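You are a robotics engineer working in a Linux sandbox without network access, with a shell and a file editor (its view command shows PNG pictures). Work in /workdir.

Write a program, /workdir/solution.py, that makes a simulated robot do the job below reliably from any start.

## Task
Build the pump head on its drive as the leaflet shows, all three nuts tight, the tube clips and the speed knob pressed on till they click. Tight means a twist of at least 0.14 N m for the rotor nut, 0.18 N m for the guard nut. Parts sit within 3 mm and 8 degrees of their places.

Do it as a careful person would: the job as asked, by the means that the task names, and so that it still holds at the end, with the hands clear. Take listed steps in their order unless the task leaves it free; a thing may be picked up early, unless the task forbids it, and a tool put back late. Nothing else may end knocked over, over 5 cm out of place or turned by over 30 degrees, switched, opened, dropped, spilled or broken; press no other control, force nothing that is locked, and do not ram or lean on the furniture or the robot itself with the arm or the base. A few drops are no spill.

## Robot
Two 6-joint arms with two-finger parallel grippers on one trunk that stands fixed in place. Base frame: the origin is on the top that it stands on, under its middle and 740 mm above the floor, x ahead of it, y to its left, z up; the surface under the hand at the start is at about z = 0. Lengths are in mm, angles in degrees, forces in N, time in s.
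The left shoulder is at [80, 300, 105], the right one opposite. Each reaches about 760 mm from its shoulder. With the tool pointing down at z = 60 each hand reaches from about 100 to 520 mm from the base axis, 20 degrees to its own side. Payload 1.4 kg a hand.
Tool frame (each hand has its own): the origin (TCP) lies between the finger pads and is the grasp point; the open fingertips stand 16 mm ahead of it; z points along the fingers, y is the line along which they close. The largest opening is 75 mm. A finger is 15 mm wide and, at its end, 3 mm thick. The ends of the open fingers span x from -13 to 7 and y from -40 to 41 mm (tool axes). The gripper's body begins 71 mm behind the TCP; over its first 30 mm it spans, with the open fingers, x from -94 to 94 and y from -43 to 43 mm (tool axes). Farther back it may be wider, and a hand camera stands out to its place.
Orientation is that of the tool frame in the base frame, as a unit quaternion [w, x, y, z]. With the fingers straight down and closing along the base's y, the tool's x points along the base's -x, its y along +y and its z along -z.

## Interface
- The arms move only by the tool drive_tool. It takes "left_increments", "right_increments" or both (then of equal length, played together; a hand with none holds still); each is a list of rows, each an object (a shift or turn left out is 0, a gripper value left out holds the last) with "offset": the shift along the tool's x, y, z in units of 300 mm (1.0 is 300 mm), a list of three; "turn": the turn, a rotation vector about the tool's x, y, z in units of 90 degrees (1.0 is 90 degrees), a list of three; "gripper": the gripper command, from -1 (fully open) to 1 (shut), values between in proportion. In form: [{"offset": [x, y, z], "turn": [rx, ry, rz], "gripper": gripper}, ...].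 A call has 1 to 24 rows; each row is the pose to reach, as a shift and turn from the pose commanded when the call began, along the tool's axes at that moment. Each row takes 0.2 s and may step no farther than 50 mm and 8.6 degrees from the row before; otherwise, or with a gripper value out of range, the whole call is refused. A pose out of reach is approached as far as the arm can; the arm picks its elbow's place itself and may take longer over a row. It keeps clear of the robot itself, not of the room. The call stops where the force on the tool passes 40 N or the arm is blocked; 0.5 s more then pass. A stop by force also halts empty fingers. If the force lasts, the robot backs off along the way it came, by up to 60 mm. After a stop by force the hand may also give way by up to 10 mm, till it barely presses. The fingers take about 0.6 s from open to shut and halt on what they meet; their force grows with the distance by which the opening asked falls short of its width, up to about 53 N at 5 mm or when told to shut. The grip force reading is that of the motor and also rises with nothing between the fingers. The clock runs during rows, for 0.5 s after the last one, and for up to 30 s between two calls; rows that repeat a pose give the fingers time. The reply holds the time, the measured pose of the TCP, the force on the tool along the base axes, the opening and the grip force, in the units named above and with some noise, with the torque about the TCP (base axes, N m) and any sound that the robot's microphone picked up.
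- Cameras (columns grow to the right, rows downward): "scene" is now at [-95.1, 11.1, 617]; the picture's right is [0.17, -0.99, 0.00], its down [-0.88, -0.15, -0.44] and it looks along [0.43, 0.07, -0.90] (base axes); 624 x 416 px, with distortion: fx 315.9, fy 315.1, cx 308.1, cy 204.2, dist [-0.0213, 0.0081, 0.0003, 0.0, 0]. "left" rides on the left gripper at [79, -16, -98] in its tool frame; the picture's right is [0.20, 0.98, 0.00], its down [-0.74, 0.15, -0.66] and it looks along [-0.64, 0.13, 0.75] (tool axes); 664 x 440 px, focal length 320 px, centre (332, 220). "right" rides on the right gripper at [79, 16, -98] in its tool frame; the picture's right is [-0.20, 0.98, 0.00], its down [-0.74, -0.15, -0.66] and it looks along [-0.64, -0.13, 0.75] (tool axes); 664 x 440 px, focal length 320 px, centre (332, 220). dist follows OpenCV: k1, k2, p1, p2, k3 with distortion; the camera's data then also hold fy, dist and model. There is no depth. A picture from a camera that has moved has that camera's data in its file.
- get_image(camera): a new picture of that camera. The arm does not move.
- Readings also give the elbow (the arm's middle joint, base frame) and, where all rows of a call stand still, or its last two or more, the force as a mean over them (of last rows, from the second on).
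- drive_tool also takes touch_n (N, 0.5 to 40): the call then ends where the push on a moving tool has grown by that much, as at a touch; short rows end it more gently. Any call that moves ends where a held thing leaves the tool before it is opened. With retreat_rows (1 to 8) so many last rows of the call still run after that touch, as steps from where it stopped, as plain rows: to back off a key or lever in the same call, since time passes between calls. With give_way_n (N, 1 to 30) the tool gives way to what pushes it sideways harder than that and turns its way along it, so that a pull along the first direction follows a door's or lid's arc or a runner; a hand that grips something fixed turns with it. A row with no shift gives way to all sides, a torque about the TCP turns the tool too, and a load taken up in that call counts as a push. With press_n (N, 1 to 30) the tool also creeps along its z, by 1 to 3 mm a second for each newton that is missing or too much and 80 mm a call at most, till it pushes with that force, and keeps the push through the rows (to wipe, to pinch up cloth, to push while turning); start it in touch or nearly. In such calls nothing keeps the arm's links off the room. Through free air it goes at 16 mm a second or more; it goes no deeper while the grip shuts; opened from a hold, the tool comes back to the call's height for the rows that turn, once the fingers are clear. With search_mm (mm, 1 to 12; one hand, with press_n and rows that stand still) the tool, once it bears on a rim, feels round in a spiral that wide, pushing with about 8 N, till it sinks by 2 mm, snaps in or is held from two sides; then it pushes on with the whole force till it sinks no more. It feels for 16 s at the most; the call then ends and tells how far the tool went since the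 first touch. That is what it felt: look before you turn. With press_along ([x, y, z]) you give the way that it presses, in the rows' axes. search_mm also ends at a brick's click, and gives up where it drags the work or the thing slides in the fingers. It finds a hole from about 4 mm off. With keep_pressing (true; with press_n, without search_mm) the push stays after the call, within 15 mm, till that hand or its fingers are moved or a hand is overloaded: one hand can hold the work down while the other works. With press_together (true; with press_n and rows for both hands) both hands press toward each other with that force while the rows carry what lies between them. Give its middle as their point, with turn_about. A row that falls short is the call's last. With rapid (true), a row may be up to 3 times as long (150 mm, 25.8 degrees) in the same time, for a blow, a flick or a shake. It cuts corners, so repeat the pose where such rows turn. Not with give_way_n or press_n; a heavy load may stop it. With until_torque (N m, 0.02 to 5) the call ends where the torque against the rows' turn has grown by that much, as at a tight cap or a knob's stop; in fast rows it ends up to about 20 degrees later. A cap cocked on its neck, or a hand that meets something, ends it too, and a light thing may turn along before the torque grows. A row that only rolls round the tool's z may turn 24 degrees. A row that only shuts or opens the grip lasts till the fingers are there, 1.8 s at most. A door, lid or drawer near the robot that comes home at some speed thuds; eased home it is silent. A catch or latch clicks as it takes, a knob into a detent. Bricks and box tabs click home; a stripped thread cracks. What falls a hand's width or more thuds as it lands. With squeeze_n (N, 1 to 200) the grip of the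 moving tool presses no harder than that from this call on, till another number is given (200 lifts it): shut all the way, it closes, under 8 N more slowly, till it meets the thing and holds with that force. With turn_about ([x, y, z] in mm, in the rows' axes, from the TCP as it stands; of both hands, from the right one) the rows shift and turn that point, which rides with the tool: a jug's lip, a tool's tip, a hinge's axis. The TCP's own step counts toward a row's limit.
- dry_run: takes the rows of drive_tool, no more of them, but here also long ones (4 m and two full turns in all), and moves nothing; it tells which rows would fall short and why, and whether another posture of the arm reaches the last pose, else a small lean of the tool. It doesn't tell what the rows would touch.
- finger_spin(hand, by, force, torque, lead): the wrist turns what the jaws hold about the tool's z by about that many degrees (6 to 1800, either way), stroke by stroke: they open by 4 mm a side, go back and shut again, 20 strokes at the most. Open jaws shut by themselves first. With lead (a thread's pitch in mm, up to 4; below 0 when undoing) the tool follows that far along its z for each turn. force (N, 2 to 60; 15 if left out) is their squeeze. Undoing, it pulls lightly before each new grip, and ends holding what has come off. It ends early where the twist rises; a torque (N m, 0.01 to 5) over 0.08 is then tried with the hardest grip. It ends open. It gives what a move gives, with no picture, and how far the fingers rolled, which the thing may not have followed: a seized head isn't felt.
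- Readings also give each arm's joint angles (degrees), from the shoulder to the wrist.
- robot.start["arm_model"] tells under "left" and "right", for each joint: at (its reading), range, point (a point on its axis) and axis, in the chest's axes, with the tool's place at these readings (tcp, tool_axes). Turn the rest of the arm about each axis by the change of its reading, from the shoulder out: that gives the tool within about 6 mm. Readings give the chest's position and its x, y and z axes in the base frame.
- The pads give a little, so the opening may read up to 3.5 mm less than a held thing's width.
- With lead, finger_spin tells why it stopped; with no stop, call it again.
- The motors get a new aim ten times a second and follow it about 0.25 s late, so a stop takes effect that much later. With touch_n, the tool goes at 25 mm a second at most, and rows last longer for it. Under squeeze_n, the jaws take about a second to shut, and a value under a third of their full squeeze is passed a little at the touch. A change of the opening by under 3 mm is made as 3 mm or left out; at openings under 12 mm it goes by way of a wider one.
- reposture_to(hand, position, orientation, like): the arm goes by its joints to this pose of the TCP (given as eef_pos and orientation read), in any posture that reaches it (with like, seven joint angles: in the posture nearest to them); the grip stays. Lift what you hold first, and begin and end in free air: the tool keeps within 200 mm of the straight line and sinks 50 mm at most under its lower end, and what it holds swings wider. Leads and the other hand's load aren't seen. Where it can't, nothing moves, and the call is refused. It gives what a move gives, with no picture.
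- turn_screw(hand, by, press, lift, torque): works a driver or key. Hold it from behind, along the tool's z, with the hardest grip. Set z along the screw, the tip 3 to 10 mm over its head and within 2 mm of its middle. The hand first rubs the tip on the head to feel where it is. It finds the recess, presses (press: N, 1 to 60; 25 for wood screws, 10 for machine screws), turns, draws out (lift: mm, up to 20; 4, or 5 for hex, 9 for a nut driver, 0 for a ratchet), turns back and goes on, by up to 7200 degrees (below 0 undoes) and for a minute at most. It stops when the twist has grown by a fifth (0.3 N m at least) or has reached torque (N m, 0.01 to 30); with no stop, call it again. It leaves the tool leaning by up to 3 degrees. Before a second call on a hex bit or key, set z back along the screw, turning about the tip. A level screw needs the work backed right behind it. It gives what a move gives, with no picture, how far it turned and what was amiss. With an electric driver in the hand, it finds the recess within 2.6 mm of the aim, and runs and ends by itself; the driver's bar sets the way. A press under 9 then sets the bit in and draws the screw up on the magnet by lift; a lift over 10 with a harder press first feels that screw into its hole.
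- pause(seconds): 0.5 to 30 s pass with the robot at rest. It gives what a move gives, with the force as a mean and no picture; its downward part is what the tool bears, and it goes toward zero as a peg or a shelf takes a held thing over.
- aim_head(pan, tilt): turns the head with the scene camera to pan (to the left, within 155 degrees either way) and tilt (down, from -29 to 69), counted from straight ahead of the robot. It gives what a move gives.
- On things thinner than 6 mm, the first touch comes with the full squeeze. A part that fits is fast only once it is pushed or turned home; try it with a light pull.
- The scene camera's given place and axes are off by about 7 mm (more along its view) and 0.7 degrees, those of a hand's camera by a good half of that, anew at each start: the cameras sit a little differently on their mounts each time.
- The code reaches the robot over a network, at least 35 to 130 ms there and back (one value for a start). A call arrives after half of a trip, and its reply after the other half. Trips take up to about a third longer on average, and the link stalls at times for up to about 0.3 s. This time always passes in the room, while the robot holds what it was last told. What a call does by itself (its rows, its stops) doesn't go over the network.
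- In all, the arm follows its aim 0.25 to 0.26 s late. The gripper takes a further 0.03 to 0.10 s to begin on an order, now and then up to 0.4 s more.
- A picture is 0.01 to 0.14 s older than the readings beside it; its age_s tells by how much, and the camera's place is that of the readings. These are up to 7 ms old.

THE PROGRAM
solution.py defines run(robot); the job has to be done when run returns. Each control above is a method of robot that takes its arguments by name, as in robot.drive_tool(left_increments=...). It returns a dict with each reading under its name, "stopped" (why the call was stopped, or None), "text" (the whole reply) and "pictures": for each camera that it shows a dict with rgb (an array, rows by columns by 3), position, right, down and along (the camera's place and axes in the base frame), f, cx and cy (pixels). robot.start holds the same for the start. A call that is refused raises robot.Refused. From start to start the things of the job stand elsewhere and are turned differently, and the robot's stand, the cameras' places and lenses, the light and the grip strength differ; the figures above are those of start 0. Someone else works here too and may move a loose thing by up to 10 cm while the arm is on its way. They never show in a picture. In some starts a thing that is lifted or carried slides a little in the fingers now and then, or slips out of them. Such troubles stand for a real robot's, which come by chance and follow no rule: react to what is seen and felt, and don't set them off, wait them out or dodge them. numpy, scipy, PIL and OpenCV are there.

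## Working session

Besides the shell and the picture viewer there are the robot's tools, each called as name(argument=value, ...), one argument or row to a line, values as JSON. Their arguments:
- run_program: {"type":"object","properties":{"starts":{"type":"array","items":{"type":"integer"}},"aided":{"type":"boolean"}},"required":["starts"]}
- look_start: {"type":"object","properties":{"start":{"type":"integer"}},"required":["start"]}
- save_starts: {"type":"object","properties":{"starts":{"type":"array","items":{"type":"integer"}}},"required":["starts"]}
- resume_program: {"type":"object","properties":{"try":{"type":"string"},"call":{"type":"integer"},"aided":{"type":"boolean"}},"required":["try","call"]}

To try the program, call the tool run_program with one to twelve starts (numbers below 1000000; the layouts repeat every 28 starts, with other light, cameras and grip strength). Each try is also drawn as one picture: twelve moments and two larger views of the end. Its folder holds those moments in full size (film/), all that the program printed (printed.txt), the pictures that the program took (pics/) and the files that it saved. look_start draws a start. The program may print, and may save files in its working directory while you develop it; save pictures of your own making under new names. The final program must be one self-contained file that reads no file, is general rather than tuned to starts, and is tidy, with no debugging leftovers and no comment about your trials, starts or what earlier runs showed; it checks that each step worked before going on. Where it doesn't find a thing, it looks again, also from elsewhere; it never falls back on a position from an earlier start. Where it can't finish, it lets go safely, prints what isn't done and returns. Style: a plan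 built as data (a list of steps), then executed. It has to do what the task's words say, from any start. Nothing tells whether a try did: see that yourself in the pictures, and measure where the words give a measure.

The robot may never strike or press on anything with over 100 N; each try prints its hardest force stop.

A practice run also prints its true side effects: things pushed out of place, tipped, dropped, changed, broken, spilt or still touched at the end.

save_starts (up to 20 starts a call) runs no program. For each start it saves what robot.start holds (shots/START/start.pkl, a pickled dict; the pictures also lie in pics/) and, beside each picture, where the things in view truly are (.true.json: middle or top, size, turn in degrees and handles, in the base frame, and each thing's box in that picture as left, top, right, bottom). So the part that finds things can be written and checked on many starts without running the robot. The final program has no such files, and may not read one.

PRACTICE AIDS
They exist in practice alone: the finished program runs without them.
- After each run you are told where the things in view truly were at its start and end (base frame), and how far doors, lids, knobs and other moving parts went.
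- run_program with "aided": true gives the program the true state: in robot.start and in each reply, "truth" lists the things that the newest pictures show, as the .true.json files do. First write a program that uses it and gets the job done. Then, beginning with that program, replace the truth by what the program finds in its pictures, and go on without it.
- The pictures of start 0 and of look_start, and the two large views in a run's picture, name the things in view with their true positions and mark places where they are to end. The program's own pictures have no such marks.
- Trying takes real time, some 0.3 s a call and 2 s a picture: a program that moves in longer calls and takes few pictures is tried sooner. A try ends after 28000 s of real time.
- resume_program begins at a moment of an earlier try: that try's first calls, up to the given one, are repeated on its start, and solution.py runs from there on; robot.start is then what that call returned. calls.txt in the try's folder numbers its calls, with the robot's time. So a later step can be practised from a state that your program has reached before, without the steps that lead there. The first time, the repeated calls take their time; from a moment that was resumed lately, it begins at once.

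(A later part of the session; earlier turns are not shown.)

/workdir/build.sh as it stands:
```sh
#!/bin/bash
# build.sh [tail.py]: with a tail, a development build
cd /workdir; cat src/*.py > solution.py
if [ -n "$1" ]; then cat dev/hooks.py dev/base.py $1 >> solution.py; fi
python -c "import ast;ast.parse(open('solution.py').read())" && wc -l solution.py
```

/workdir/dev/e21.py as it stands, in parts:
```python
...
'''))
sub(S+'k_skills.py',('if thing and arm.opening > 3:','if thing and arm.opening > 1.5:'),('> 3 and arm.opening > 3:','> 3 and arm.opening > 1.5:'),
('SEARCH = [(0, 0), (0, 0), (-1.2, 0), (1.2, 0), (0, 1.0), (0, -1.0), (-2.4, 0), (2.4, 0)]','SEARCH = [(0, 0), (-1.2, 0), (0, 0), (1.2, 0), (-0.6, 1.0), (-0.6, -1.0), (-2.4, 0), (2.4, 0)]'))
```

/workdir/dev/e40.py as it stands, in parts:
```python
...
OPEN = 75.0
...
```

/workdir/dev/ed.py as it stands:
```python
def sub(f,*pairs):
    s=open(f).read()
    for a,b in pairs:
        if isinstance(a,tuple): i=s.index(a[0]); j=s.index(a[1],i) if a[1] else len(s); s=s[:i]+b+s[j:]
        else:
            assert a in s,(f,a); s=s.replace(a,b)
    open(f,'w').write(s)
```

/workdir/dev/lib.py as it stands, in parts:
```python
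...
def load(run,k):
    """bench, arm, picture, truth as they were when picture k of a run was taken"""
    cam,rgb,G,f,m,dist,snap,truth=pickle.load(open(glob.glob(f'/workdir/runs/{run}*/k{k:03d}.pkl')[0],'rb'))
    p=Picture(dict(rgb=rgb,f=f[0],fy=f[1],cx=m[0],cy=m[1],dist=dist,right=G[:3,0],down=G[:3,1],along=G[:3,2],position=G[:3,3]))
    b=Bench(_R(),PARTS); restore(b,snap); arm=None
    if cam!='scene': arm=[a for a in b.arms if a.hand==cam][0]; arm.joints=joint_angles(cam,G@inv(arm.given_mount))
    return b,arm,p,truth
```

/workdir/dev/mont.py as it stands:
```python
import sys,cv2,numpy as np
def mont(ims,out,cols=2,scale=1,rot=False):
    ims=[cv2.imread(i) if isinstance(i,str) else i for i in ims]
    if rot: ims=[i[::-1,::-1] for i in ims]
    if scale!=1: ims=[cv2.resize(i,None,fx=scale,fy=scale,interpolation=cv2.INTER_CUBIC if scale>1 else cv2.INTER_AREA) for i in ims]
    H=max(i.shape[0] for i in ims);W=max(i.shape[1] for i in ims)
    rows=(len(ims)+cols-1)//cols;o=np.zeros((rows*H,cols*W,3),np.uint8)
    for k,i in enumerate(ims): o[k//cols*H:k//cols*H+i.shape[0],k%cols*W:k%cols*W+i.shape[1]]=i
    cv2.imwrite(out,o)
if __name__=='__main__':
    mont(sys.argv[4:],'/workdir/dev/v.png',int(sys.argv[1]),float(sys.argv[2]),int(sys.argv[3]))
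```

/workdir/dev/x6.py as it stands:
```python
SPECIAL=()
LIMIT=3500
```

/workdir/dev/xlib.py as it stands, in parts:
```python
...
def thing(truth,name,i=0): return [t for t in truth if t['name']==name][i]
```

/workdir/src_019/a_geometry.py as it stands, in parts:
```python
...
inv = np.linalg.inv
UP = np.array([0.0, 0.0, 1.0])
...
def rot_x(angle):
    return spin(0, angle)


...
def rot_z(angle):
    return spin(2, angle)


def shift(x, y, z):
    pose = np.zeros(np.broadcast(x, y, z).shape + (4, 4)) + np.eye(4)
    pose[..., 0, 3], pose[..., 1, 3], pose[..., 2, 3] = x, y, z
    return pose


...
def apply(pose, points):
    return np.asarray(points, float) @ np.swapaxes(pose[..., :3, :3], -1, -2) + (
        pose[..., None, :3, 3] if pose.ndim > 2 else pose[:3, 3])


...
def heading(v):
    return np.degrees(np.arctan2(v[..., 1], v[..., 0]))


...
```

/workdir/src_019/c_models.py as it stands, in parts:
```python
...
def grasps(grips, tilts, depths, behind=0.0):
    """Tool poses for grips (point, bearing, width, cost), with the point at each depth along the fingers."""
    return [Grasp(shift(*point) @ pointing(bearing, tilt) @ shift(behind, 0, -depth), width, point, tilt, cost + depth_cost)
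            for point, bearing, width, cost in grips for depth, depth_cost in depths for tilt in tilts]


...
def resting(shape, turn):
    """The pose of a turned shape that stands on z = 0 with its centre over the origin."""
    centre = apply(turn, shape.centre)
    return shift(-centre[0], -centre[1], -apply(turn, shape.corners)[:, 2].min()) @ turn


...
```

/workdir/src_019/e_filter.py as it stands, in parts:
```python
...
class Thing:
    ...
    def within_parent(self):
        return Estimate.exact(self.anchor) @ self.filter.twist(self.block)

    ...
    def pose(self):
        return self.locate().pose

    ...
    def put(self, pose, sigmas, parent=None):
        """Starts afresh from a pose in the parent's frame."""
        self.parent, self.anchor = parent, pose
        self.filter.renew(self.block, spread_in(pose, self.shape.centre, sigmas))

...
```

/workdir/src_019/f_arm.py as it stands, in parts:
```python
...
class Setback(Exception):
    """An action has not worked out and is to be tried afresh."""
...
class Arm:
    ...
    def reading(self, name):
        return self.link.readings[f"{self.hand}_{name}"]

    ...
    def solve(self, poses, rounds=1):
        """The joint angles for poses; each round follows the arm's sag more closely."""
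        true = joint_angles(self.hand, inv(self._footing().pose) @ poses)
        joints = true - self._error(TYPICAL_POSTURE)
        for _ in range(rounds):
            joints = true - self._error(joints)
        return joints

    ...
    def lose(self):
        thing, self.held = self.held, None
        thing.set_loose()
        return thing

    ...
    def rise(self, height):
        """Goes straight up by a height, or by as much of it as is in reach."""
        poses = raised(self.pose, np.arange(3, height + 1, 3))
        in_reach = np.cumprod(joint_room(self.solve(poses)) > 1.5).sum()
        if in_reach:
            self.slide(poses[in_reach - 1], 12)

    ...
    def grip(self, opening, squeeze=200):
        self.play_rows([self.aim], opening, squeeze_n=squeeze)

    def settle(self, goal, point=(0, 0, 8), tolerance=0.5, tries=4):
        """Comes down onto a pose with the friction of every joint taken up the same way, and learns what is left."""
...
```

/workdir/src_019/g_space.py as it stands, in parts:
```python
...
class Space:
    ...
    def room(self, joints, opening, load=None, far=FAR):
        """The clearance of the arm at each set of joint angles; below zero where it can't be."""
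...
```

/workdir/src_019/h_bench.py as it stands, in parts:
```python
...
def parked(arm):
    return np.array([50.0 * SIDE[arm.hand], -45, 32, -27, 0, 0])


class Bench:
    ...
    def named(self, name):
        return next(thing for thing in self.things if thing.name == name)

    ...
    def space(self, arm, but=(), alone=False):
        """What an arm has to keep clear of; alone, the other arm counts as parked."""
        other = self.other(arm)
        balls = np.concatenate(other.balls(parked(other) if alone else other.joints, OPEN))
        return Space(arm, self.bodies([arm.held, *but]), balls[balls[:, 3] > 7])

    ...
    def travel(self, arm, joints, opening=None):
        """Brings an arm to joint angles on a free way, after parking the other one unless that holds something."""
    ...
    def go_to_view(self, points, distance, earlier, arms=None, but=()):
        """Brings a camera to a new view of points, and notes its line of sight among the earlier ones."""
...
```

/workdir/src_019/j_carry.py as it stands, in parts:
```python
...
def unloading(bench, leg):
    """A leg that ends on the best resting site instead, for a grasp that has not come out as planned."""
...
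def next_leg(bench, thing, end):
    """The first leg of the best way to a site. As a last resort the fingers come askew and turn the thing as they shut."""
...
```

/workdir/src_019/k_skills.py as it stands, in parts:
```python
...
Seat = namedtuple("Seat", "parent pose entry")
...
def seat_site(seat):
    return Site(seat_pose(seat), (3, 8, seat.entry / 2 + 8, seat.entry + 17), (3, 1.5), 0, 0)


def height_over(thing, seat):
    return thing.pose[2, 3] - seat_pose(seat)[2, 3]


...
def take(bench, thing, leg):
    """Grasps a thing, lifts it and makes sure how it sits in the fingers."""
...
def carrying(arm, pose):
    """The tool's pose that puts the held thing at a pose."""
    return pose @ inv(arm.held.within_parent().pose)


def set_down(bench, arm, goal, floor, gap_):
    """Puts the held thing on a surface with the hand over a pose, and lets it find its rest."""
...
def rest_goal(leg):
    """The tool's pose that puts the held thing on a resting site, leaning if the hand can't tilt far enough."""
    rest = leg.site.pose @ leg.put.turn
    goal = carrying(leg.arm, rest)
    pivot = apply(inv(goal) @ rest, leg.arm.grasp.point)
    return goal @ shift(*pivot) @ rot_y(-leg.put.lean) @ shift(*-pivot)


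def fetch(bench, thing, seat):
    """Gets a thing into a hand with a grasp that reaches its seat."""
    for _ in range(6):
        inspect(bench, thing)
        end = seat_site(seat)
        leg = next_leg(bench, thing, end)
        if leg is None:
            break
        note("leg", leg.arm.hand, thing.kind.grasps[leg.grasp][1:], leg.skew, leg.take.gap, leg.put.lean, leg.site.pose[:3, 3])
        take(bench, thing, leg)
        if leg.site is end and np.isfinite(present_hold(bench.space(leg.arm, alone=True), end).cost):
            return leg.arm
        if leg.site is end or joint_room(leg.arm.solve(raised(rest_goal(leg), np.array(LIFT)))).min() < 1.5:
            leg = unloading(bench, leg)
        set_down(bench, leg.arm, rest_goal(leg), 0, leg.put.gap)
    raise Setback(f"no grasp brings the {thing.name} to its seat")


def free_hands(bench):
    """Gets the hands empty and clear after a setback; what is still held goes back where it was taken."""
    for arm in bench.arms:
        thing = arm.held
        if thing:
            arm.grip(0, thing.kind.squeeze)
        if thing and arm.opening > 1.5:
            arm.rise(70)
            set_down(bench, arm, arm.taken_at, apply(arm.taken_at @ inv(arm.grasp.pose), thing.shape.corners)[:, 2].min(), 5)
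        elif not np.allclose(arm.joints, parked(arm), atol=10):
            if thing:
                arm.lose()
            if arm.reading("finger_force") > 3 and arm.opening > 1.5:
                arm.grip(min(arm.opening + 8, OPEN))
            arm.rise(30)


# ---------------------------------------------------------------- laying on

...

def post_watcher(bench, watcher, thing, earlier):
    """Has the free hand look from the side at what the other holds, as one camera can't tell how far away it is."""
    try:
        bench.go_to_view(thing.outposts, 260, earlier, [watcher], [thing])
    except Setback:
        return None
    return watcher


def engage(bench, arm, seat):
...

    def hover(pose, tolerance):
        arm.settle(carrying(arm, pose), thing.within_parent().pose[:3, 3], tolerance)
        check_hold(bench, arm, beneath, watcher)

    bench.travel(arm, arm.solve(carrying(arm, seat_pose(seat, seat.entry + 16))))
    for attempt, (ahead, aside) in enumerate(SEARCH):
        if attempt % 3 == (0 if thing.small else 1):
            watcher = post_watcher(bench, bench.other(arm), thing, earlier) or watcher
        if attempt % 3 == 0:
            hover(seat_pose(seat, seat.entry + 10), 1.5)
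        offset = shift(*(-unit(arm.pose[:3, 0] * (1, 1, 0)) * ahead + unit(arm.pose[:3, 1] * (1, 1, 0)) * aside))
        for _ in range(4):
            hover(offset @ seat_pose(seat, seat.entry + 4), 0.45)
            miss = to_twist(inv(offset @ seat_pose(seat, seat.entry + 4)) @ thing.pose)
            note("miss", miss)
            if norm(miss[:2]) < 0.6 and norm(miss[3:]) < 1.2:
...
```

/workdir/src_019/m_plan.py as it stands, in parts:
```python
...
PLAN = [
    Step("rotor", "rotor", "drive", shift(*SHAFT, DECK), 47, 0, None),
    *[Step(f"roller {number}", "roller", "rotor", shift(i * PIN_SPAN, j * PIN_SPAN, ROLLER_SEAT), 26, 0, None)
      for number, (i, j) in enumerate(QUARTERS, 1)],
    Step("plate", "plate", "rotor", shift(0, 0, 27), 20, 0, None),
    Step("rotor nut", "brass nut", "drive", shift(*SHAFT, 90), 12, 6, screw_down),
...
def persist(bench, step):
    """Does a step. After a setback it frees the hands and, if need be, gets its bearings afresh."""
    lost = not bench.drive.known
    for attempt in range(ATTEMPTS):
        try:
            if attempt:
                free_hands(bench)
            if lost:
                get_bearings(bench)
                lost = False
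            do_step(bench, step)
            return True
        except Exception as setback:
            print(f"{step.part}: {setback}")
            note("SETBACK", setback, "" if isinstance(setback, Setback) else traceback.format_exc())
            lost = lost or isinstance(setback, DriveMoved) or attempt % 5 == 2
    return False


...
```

```bash
cd /workdir/dev && sed -i "s|^    s=open(f).read()|    f=f if f.endswith('.py') else f'/workdir/src/{f}.py'; s=open(f).read()|" ed.py && cat >> e40.py <<'E'
sub('k_skills',
 ('leg = unloading(bench, leg)','leg = unloading(bench, leg.arm)'),
 (('def free_hands(bench):','# ---------------------------------------------------------------- laying on'),'''def put_back(bench, arm):
    """Puts the held thing back where it was taken or, failing that, on a free place."""
    other, corners = bench.other(arm), arm.held.shape.corners
    with suppress(Setback):
        bench.travel(other, parked(other))
    arm.rise(70)
    with suppress(Setback):
        set_down(bench, arm, arm.taken_at, apply(arm.taken_at @ inv(arm.grasp.pose), corners)[:, 2].min(), 5)
    if arm.held:
        leg = unloading(bench, arm)
        set_down(bench, arm, rest_goal(leg), 0, leg.put.gap)


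def free_hands(bench):
    """Gets the hands empty and clear after a setback."""
    for arm in sorted(bench.arms, key=lambda arm: bool(arm.held)):
        if arm.held:
            arm.grip(0, arm.held.kind.squeeze)
        if arm.held and arm.opening < 1.5:
            arm.lose()
        if arm.held:
            put_back(bench, arm)
        elif not np.allclose(arm.joints, parked(arm), atol=10):
            if arm.reading("finger_force") > 3 and arm.opening > 1.5:
                arm.grip(min(arm.opening + 8, OPEN))
            arm.rise(30)


'''),
 ('''def post_watcher(bench, watcher, thing, earlier):
    """Has the free hand look from the side at what the other holds, as one camera can't tell how far away it is."""
    try:
        bench.go_to_view(thing.outposts, 260, earlier, [watcher], [thing])
''','''def post_watcher(bench, watcher, thing, seat, earlier):
    """Has the free hand look from the side at where the other brings a thing, as one camera can't tell its distance."""
    try:
        bench.go_to_view(thing.outposts + (seat.entry + 4 - height_over(thing, seat)) * UP, 260, earlier, [watcher], [thing])
'''),
 ('post_watcher(bench, bench.other(arm), thing, earlier)','post_watcher(bench, bench.other(arm), thing, seat, earlier)'),
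 ('''        arm.settle(carrying(arm, pose), thing.within_parent().pose[:3, 3], tolerance)
''','''        if bench.space(arm, alone=True).room(arm.solve(carrying(arm, pose)[None]), arm.opening)[0] < -3:
            raise Setback(f"the {thing.name} sits too badly in the fingers to reach its seat")
        arm.settle(carrying(arm, pose), thing.within_parent().pose[:3, 3], tolerance)
'''))
sub('m_plan',
 ('''    lost = not bench.drive.known
''','''    lost = not bench.drive.known
    for arm in bench.arms:
        arm.barred.clear()
'''))
E
python e40.py && grep -n "def skewed" -B4 -A3 ../src/j_carry.py; cat t_chain.py; cat world.py | head -50
```

```text
151-        raise Setback(f"there is no place to put the {arm.held.name} down")
152-    return min(legs, key=lambda leg: leg.put.cost + leg.site.cost)
153-
154-
155:def skewed(thing, skew):
156-    """A thing's pose after a turn on the spot."""
157-    return shift(*thing.centre) @ rot_z(skew) @ shift(*-thing.centre) @ thing.pose
158-
from world import *
import lib; lib.note=print
def chain(n,name):
    b=world(n)
    for s in PLAN:
        if s.part==name: break
        mount(b,s)
    t=b.named(name); end=seat_site(seat_of(b,s)); print('==',n,name)
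    for _ in range(5):
        leg=next_leg(b,t,end)
        if leg is None: print('none'); return
        g=t.kind.grasps[leg.grasp]; P=skewed(t,leg.skew)@leg.take.turn@g.pose; Q=leg.site.pose@leg.put.turn@g.pose@rot_y(-leg.put.lean)
        wt=lambda P: (round(np.degrees(np.arctan2(-P[2,0],-P[2,2]))),leg.arm.solve(P).round().astype(int).tolist())
        print(' ',leg.arm.hand,g[1:],'skew',leg.skew,'take',wt(P),round(leg.take.cost),leg.take.gap,'put',wt(Q),round(leg.put.cost),'lean',leg.put.lean,leg.site.pose[:3,3].round(),leg.site.pose[2,:3].round())
        if leg.site is end: return
        t.put(leg.site.pose,np.ones(6))
for a in sys.argv[1:]: n,name=a.split(':'); chain(int(n),name.replace('_',' '))
from fake import *
N={'pump drive':'drive','pump rotor':'rotor','rotor plate':'plate','roller':'roller','rotor nut':'brass nut','guard nut':'black nut','tube track':'track','rotor guard':'guard','speed knob':'knob','blue tube clip':'blue clip','red tube clip':'red clip'}
W=pickle.load(open('/workdir/dev/world.pkl','rb'))
def world(n,flip=0):
    b=Bench(FakeRobot(n),PARTS); w=W[n]
    for a in b.arms: a.joints=parked(a); a.command=tool_pose(a.hand,a.joints)
    for k,v in w['fix'].items():
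        if k!='drive': b.named(k).put(v if (n,k)!=(15,'leaflet') else shift(505,150,0)@rot_z(-6),np.ones(6))
    for t in w['T']:
        if t['name'] not in N: continue
        th=next(x for x in b.things if x.kind is KINDS[N[t['name']]] and not x.known)
        tilt=t['tilt']; turn=np.eye(4)
        if tilt>10:
            if 'clip' in th.name: turn=rot_z(180*flip)@(rot_x(180) if tilt>150 else rot_x(90) if t['foot_top_z'][1]-t['foot_top_z'][0]<18.5 else rot_y(90))
            else: turn=rot_z(180*flip)@rot_y(tilt)
        st=resting(th.shape,turn); z=t['centre'][2]-apply(st,th.shape.centre)[2]
        if th.name=='drive' or abs(z)<3: z=0
        th.put(shift(*t['centre'][:2],z)@rot_z(t['yaw'])@st,np.ones(6)); th.seen_close=True
        if th.name=='guard': b.stand=th.pose
    return b
def seat_of(b,s): return Seat(b.named(s.parent),s.pose,s.entry)
def mount(b,s): b.named(s.part).put(s.pose,np.ones(6),b.named(s.parent))
```

```bash
cd /workdir/dev && cat > t_x.py <<'E'
from lib import *
import lib; lib.note=lambda *a:0
b,arm,p,T=load('019_start249',173)
print('leaflet',b.leaflet.pose[:3,3].round(),heading(b.leaflet.pose[:3,0]),'drive',b.drive.pose[:3,3].round(), 'clip in leaflet frame',apply(inv(b.leaflet.pose),(727-12,-339-8,8)).round())
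t=b.named('red clip'); s=PLAN[9]; end=seat_site(Seat(b.drive,s.pose,s.entry))
for x in (620,660,690,705,715):
  out=[]
  for yaw in (0,45,90,135,180,225,270,315):
    t.put(shift(x,-345,0)@rot_z(yaw)@resting(t.shape,rot_x(90)),np.ones(6)); t.shunned=[]
    leg=next_leg(b,t,end); out.append(leg and (t.kind.grasps[leg.grasp].tilt,round(leg.take.cost),leg.skew))
  print(x,out)
E
time python t_x.py
```

```text
leaflet [519. -27.   0.] 1.0561263487432337 drive [368. -38.  -0.] clip in leaflet frame [ 190. -323.    8.]
620 [(-155, 3, 0), (-145, 5, 0), (120, 3, 0), (125, 5, 0), (-155, 3, 0), (35, 5, 0), (-50, 4, 0), (-50, 4, 0)]
660 [(-145, 5, 0), (45, 12, 0), (125, 5, 0), (140, 10, 0), (-145, 5, 0), (-135, 11, 0), (-50, 4, 0), (-45, 7, 0)]
690 [(50, 23, 20), (-135, 99, -40), None, None, (-130, 23, 20), (-40, 12, 20), (-50, 67, 0), (-40, 11, -20)]
705 [None, None, None, None, None, None, None, None]
715 [None, None, None, None, None, None, None, None]
real	5m18.885s
user	4m7.250s
sys	1m11.427s
```

```bash
cd /workdir && ./build.sh dev/x6.py && rm -rf runs/015_* runs/017_* && df -h /workdir | tail -1; cd dev && timeout 300 python t_chain.py 1:red_clip 25:red_clip 2>&1 | tail -12
```

```text
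2821 solution.py
/dev/vda        252G   15G   67G  19% /
    return self.locate().pose
           ~~~~~~~~~~~^^
  File "/workdir/src/e_filter.py", line 112, in locate
    return self.parent.locate() @ self.within_parent() if self.parent else self.within_parent()
                                                                           ~~~~~~~~~~~~~~~~~~^^
  File "/workdir/src/e_filter.py", line 109, in within_parent
    return Estimate.exact(self.anchor) @ self.filter.twist(self.block)
           ~~~~~~~~~~~~~~~~~~~~~~~~~~~~^~~~~~~~~~~~~~~~~~~~~~~~~~~~~~~
  File "/workdir/src/e_filter.py", line 16, in __matmul__
    return Estimate(self.pose @ other.pose, adjoint(inv(other.pose)) @ self.slope + other.slope)
                    ~~~~~~~~~~^~~~~~~~~~~~
ValueError: matmul: Input operand 0 does not have enough dimensions (has 0, gufunc core with signature (n?,k),(k,m?)->(n?,m?) requires 1)
```

```bash
cd /workdir/dev && timeout 300 python t_chain.py 3:red_clip 4:blue_clip 2>&1 | tail -12
```

```text
== 3 red clip
cost 56.0
  right (20, (0, 0, 20), -45, 4) skew 0 take (45, [2, 10, 38, -93, 13, 13]) 8 7 put (-45, [77, 32, 0, -46, -44, 109]) 19 lean 0 [308. 111.  56.] [0. 0. 1.]
== 4 blue clip
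cost 50.0
  right (20, (0, 0, 20), 60, 4) skew 0 take (-30, [78, -3, 55, -31, -21, 41]) 11 7 put (60, [73, 31, -4, -60, -55, -53]) 10 lean 0 [324. 127.  56.] [0. 0. 1.]
```

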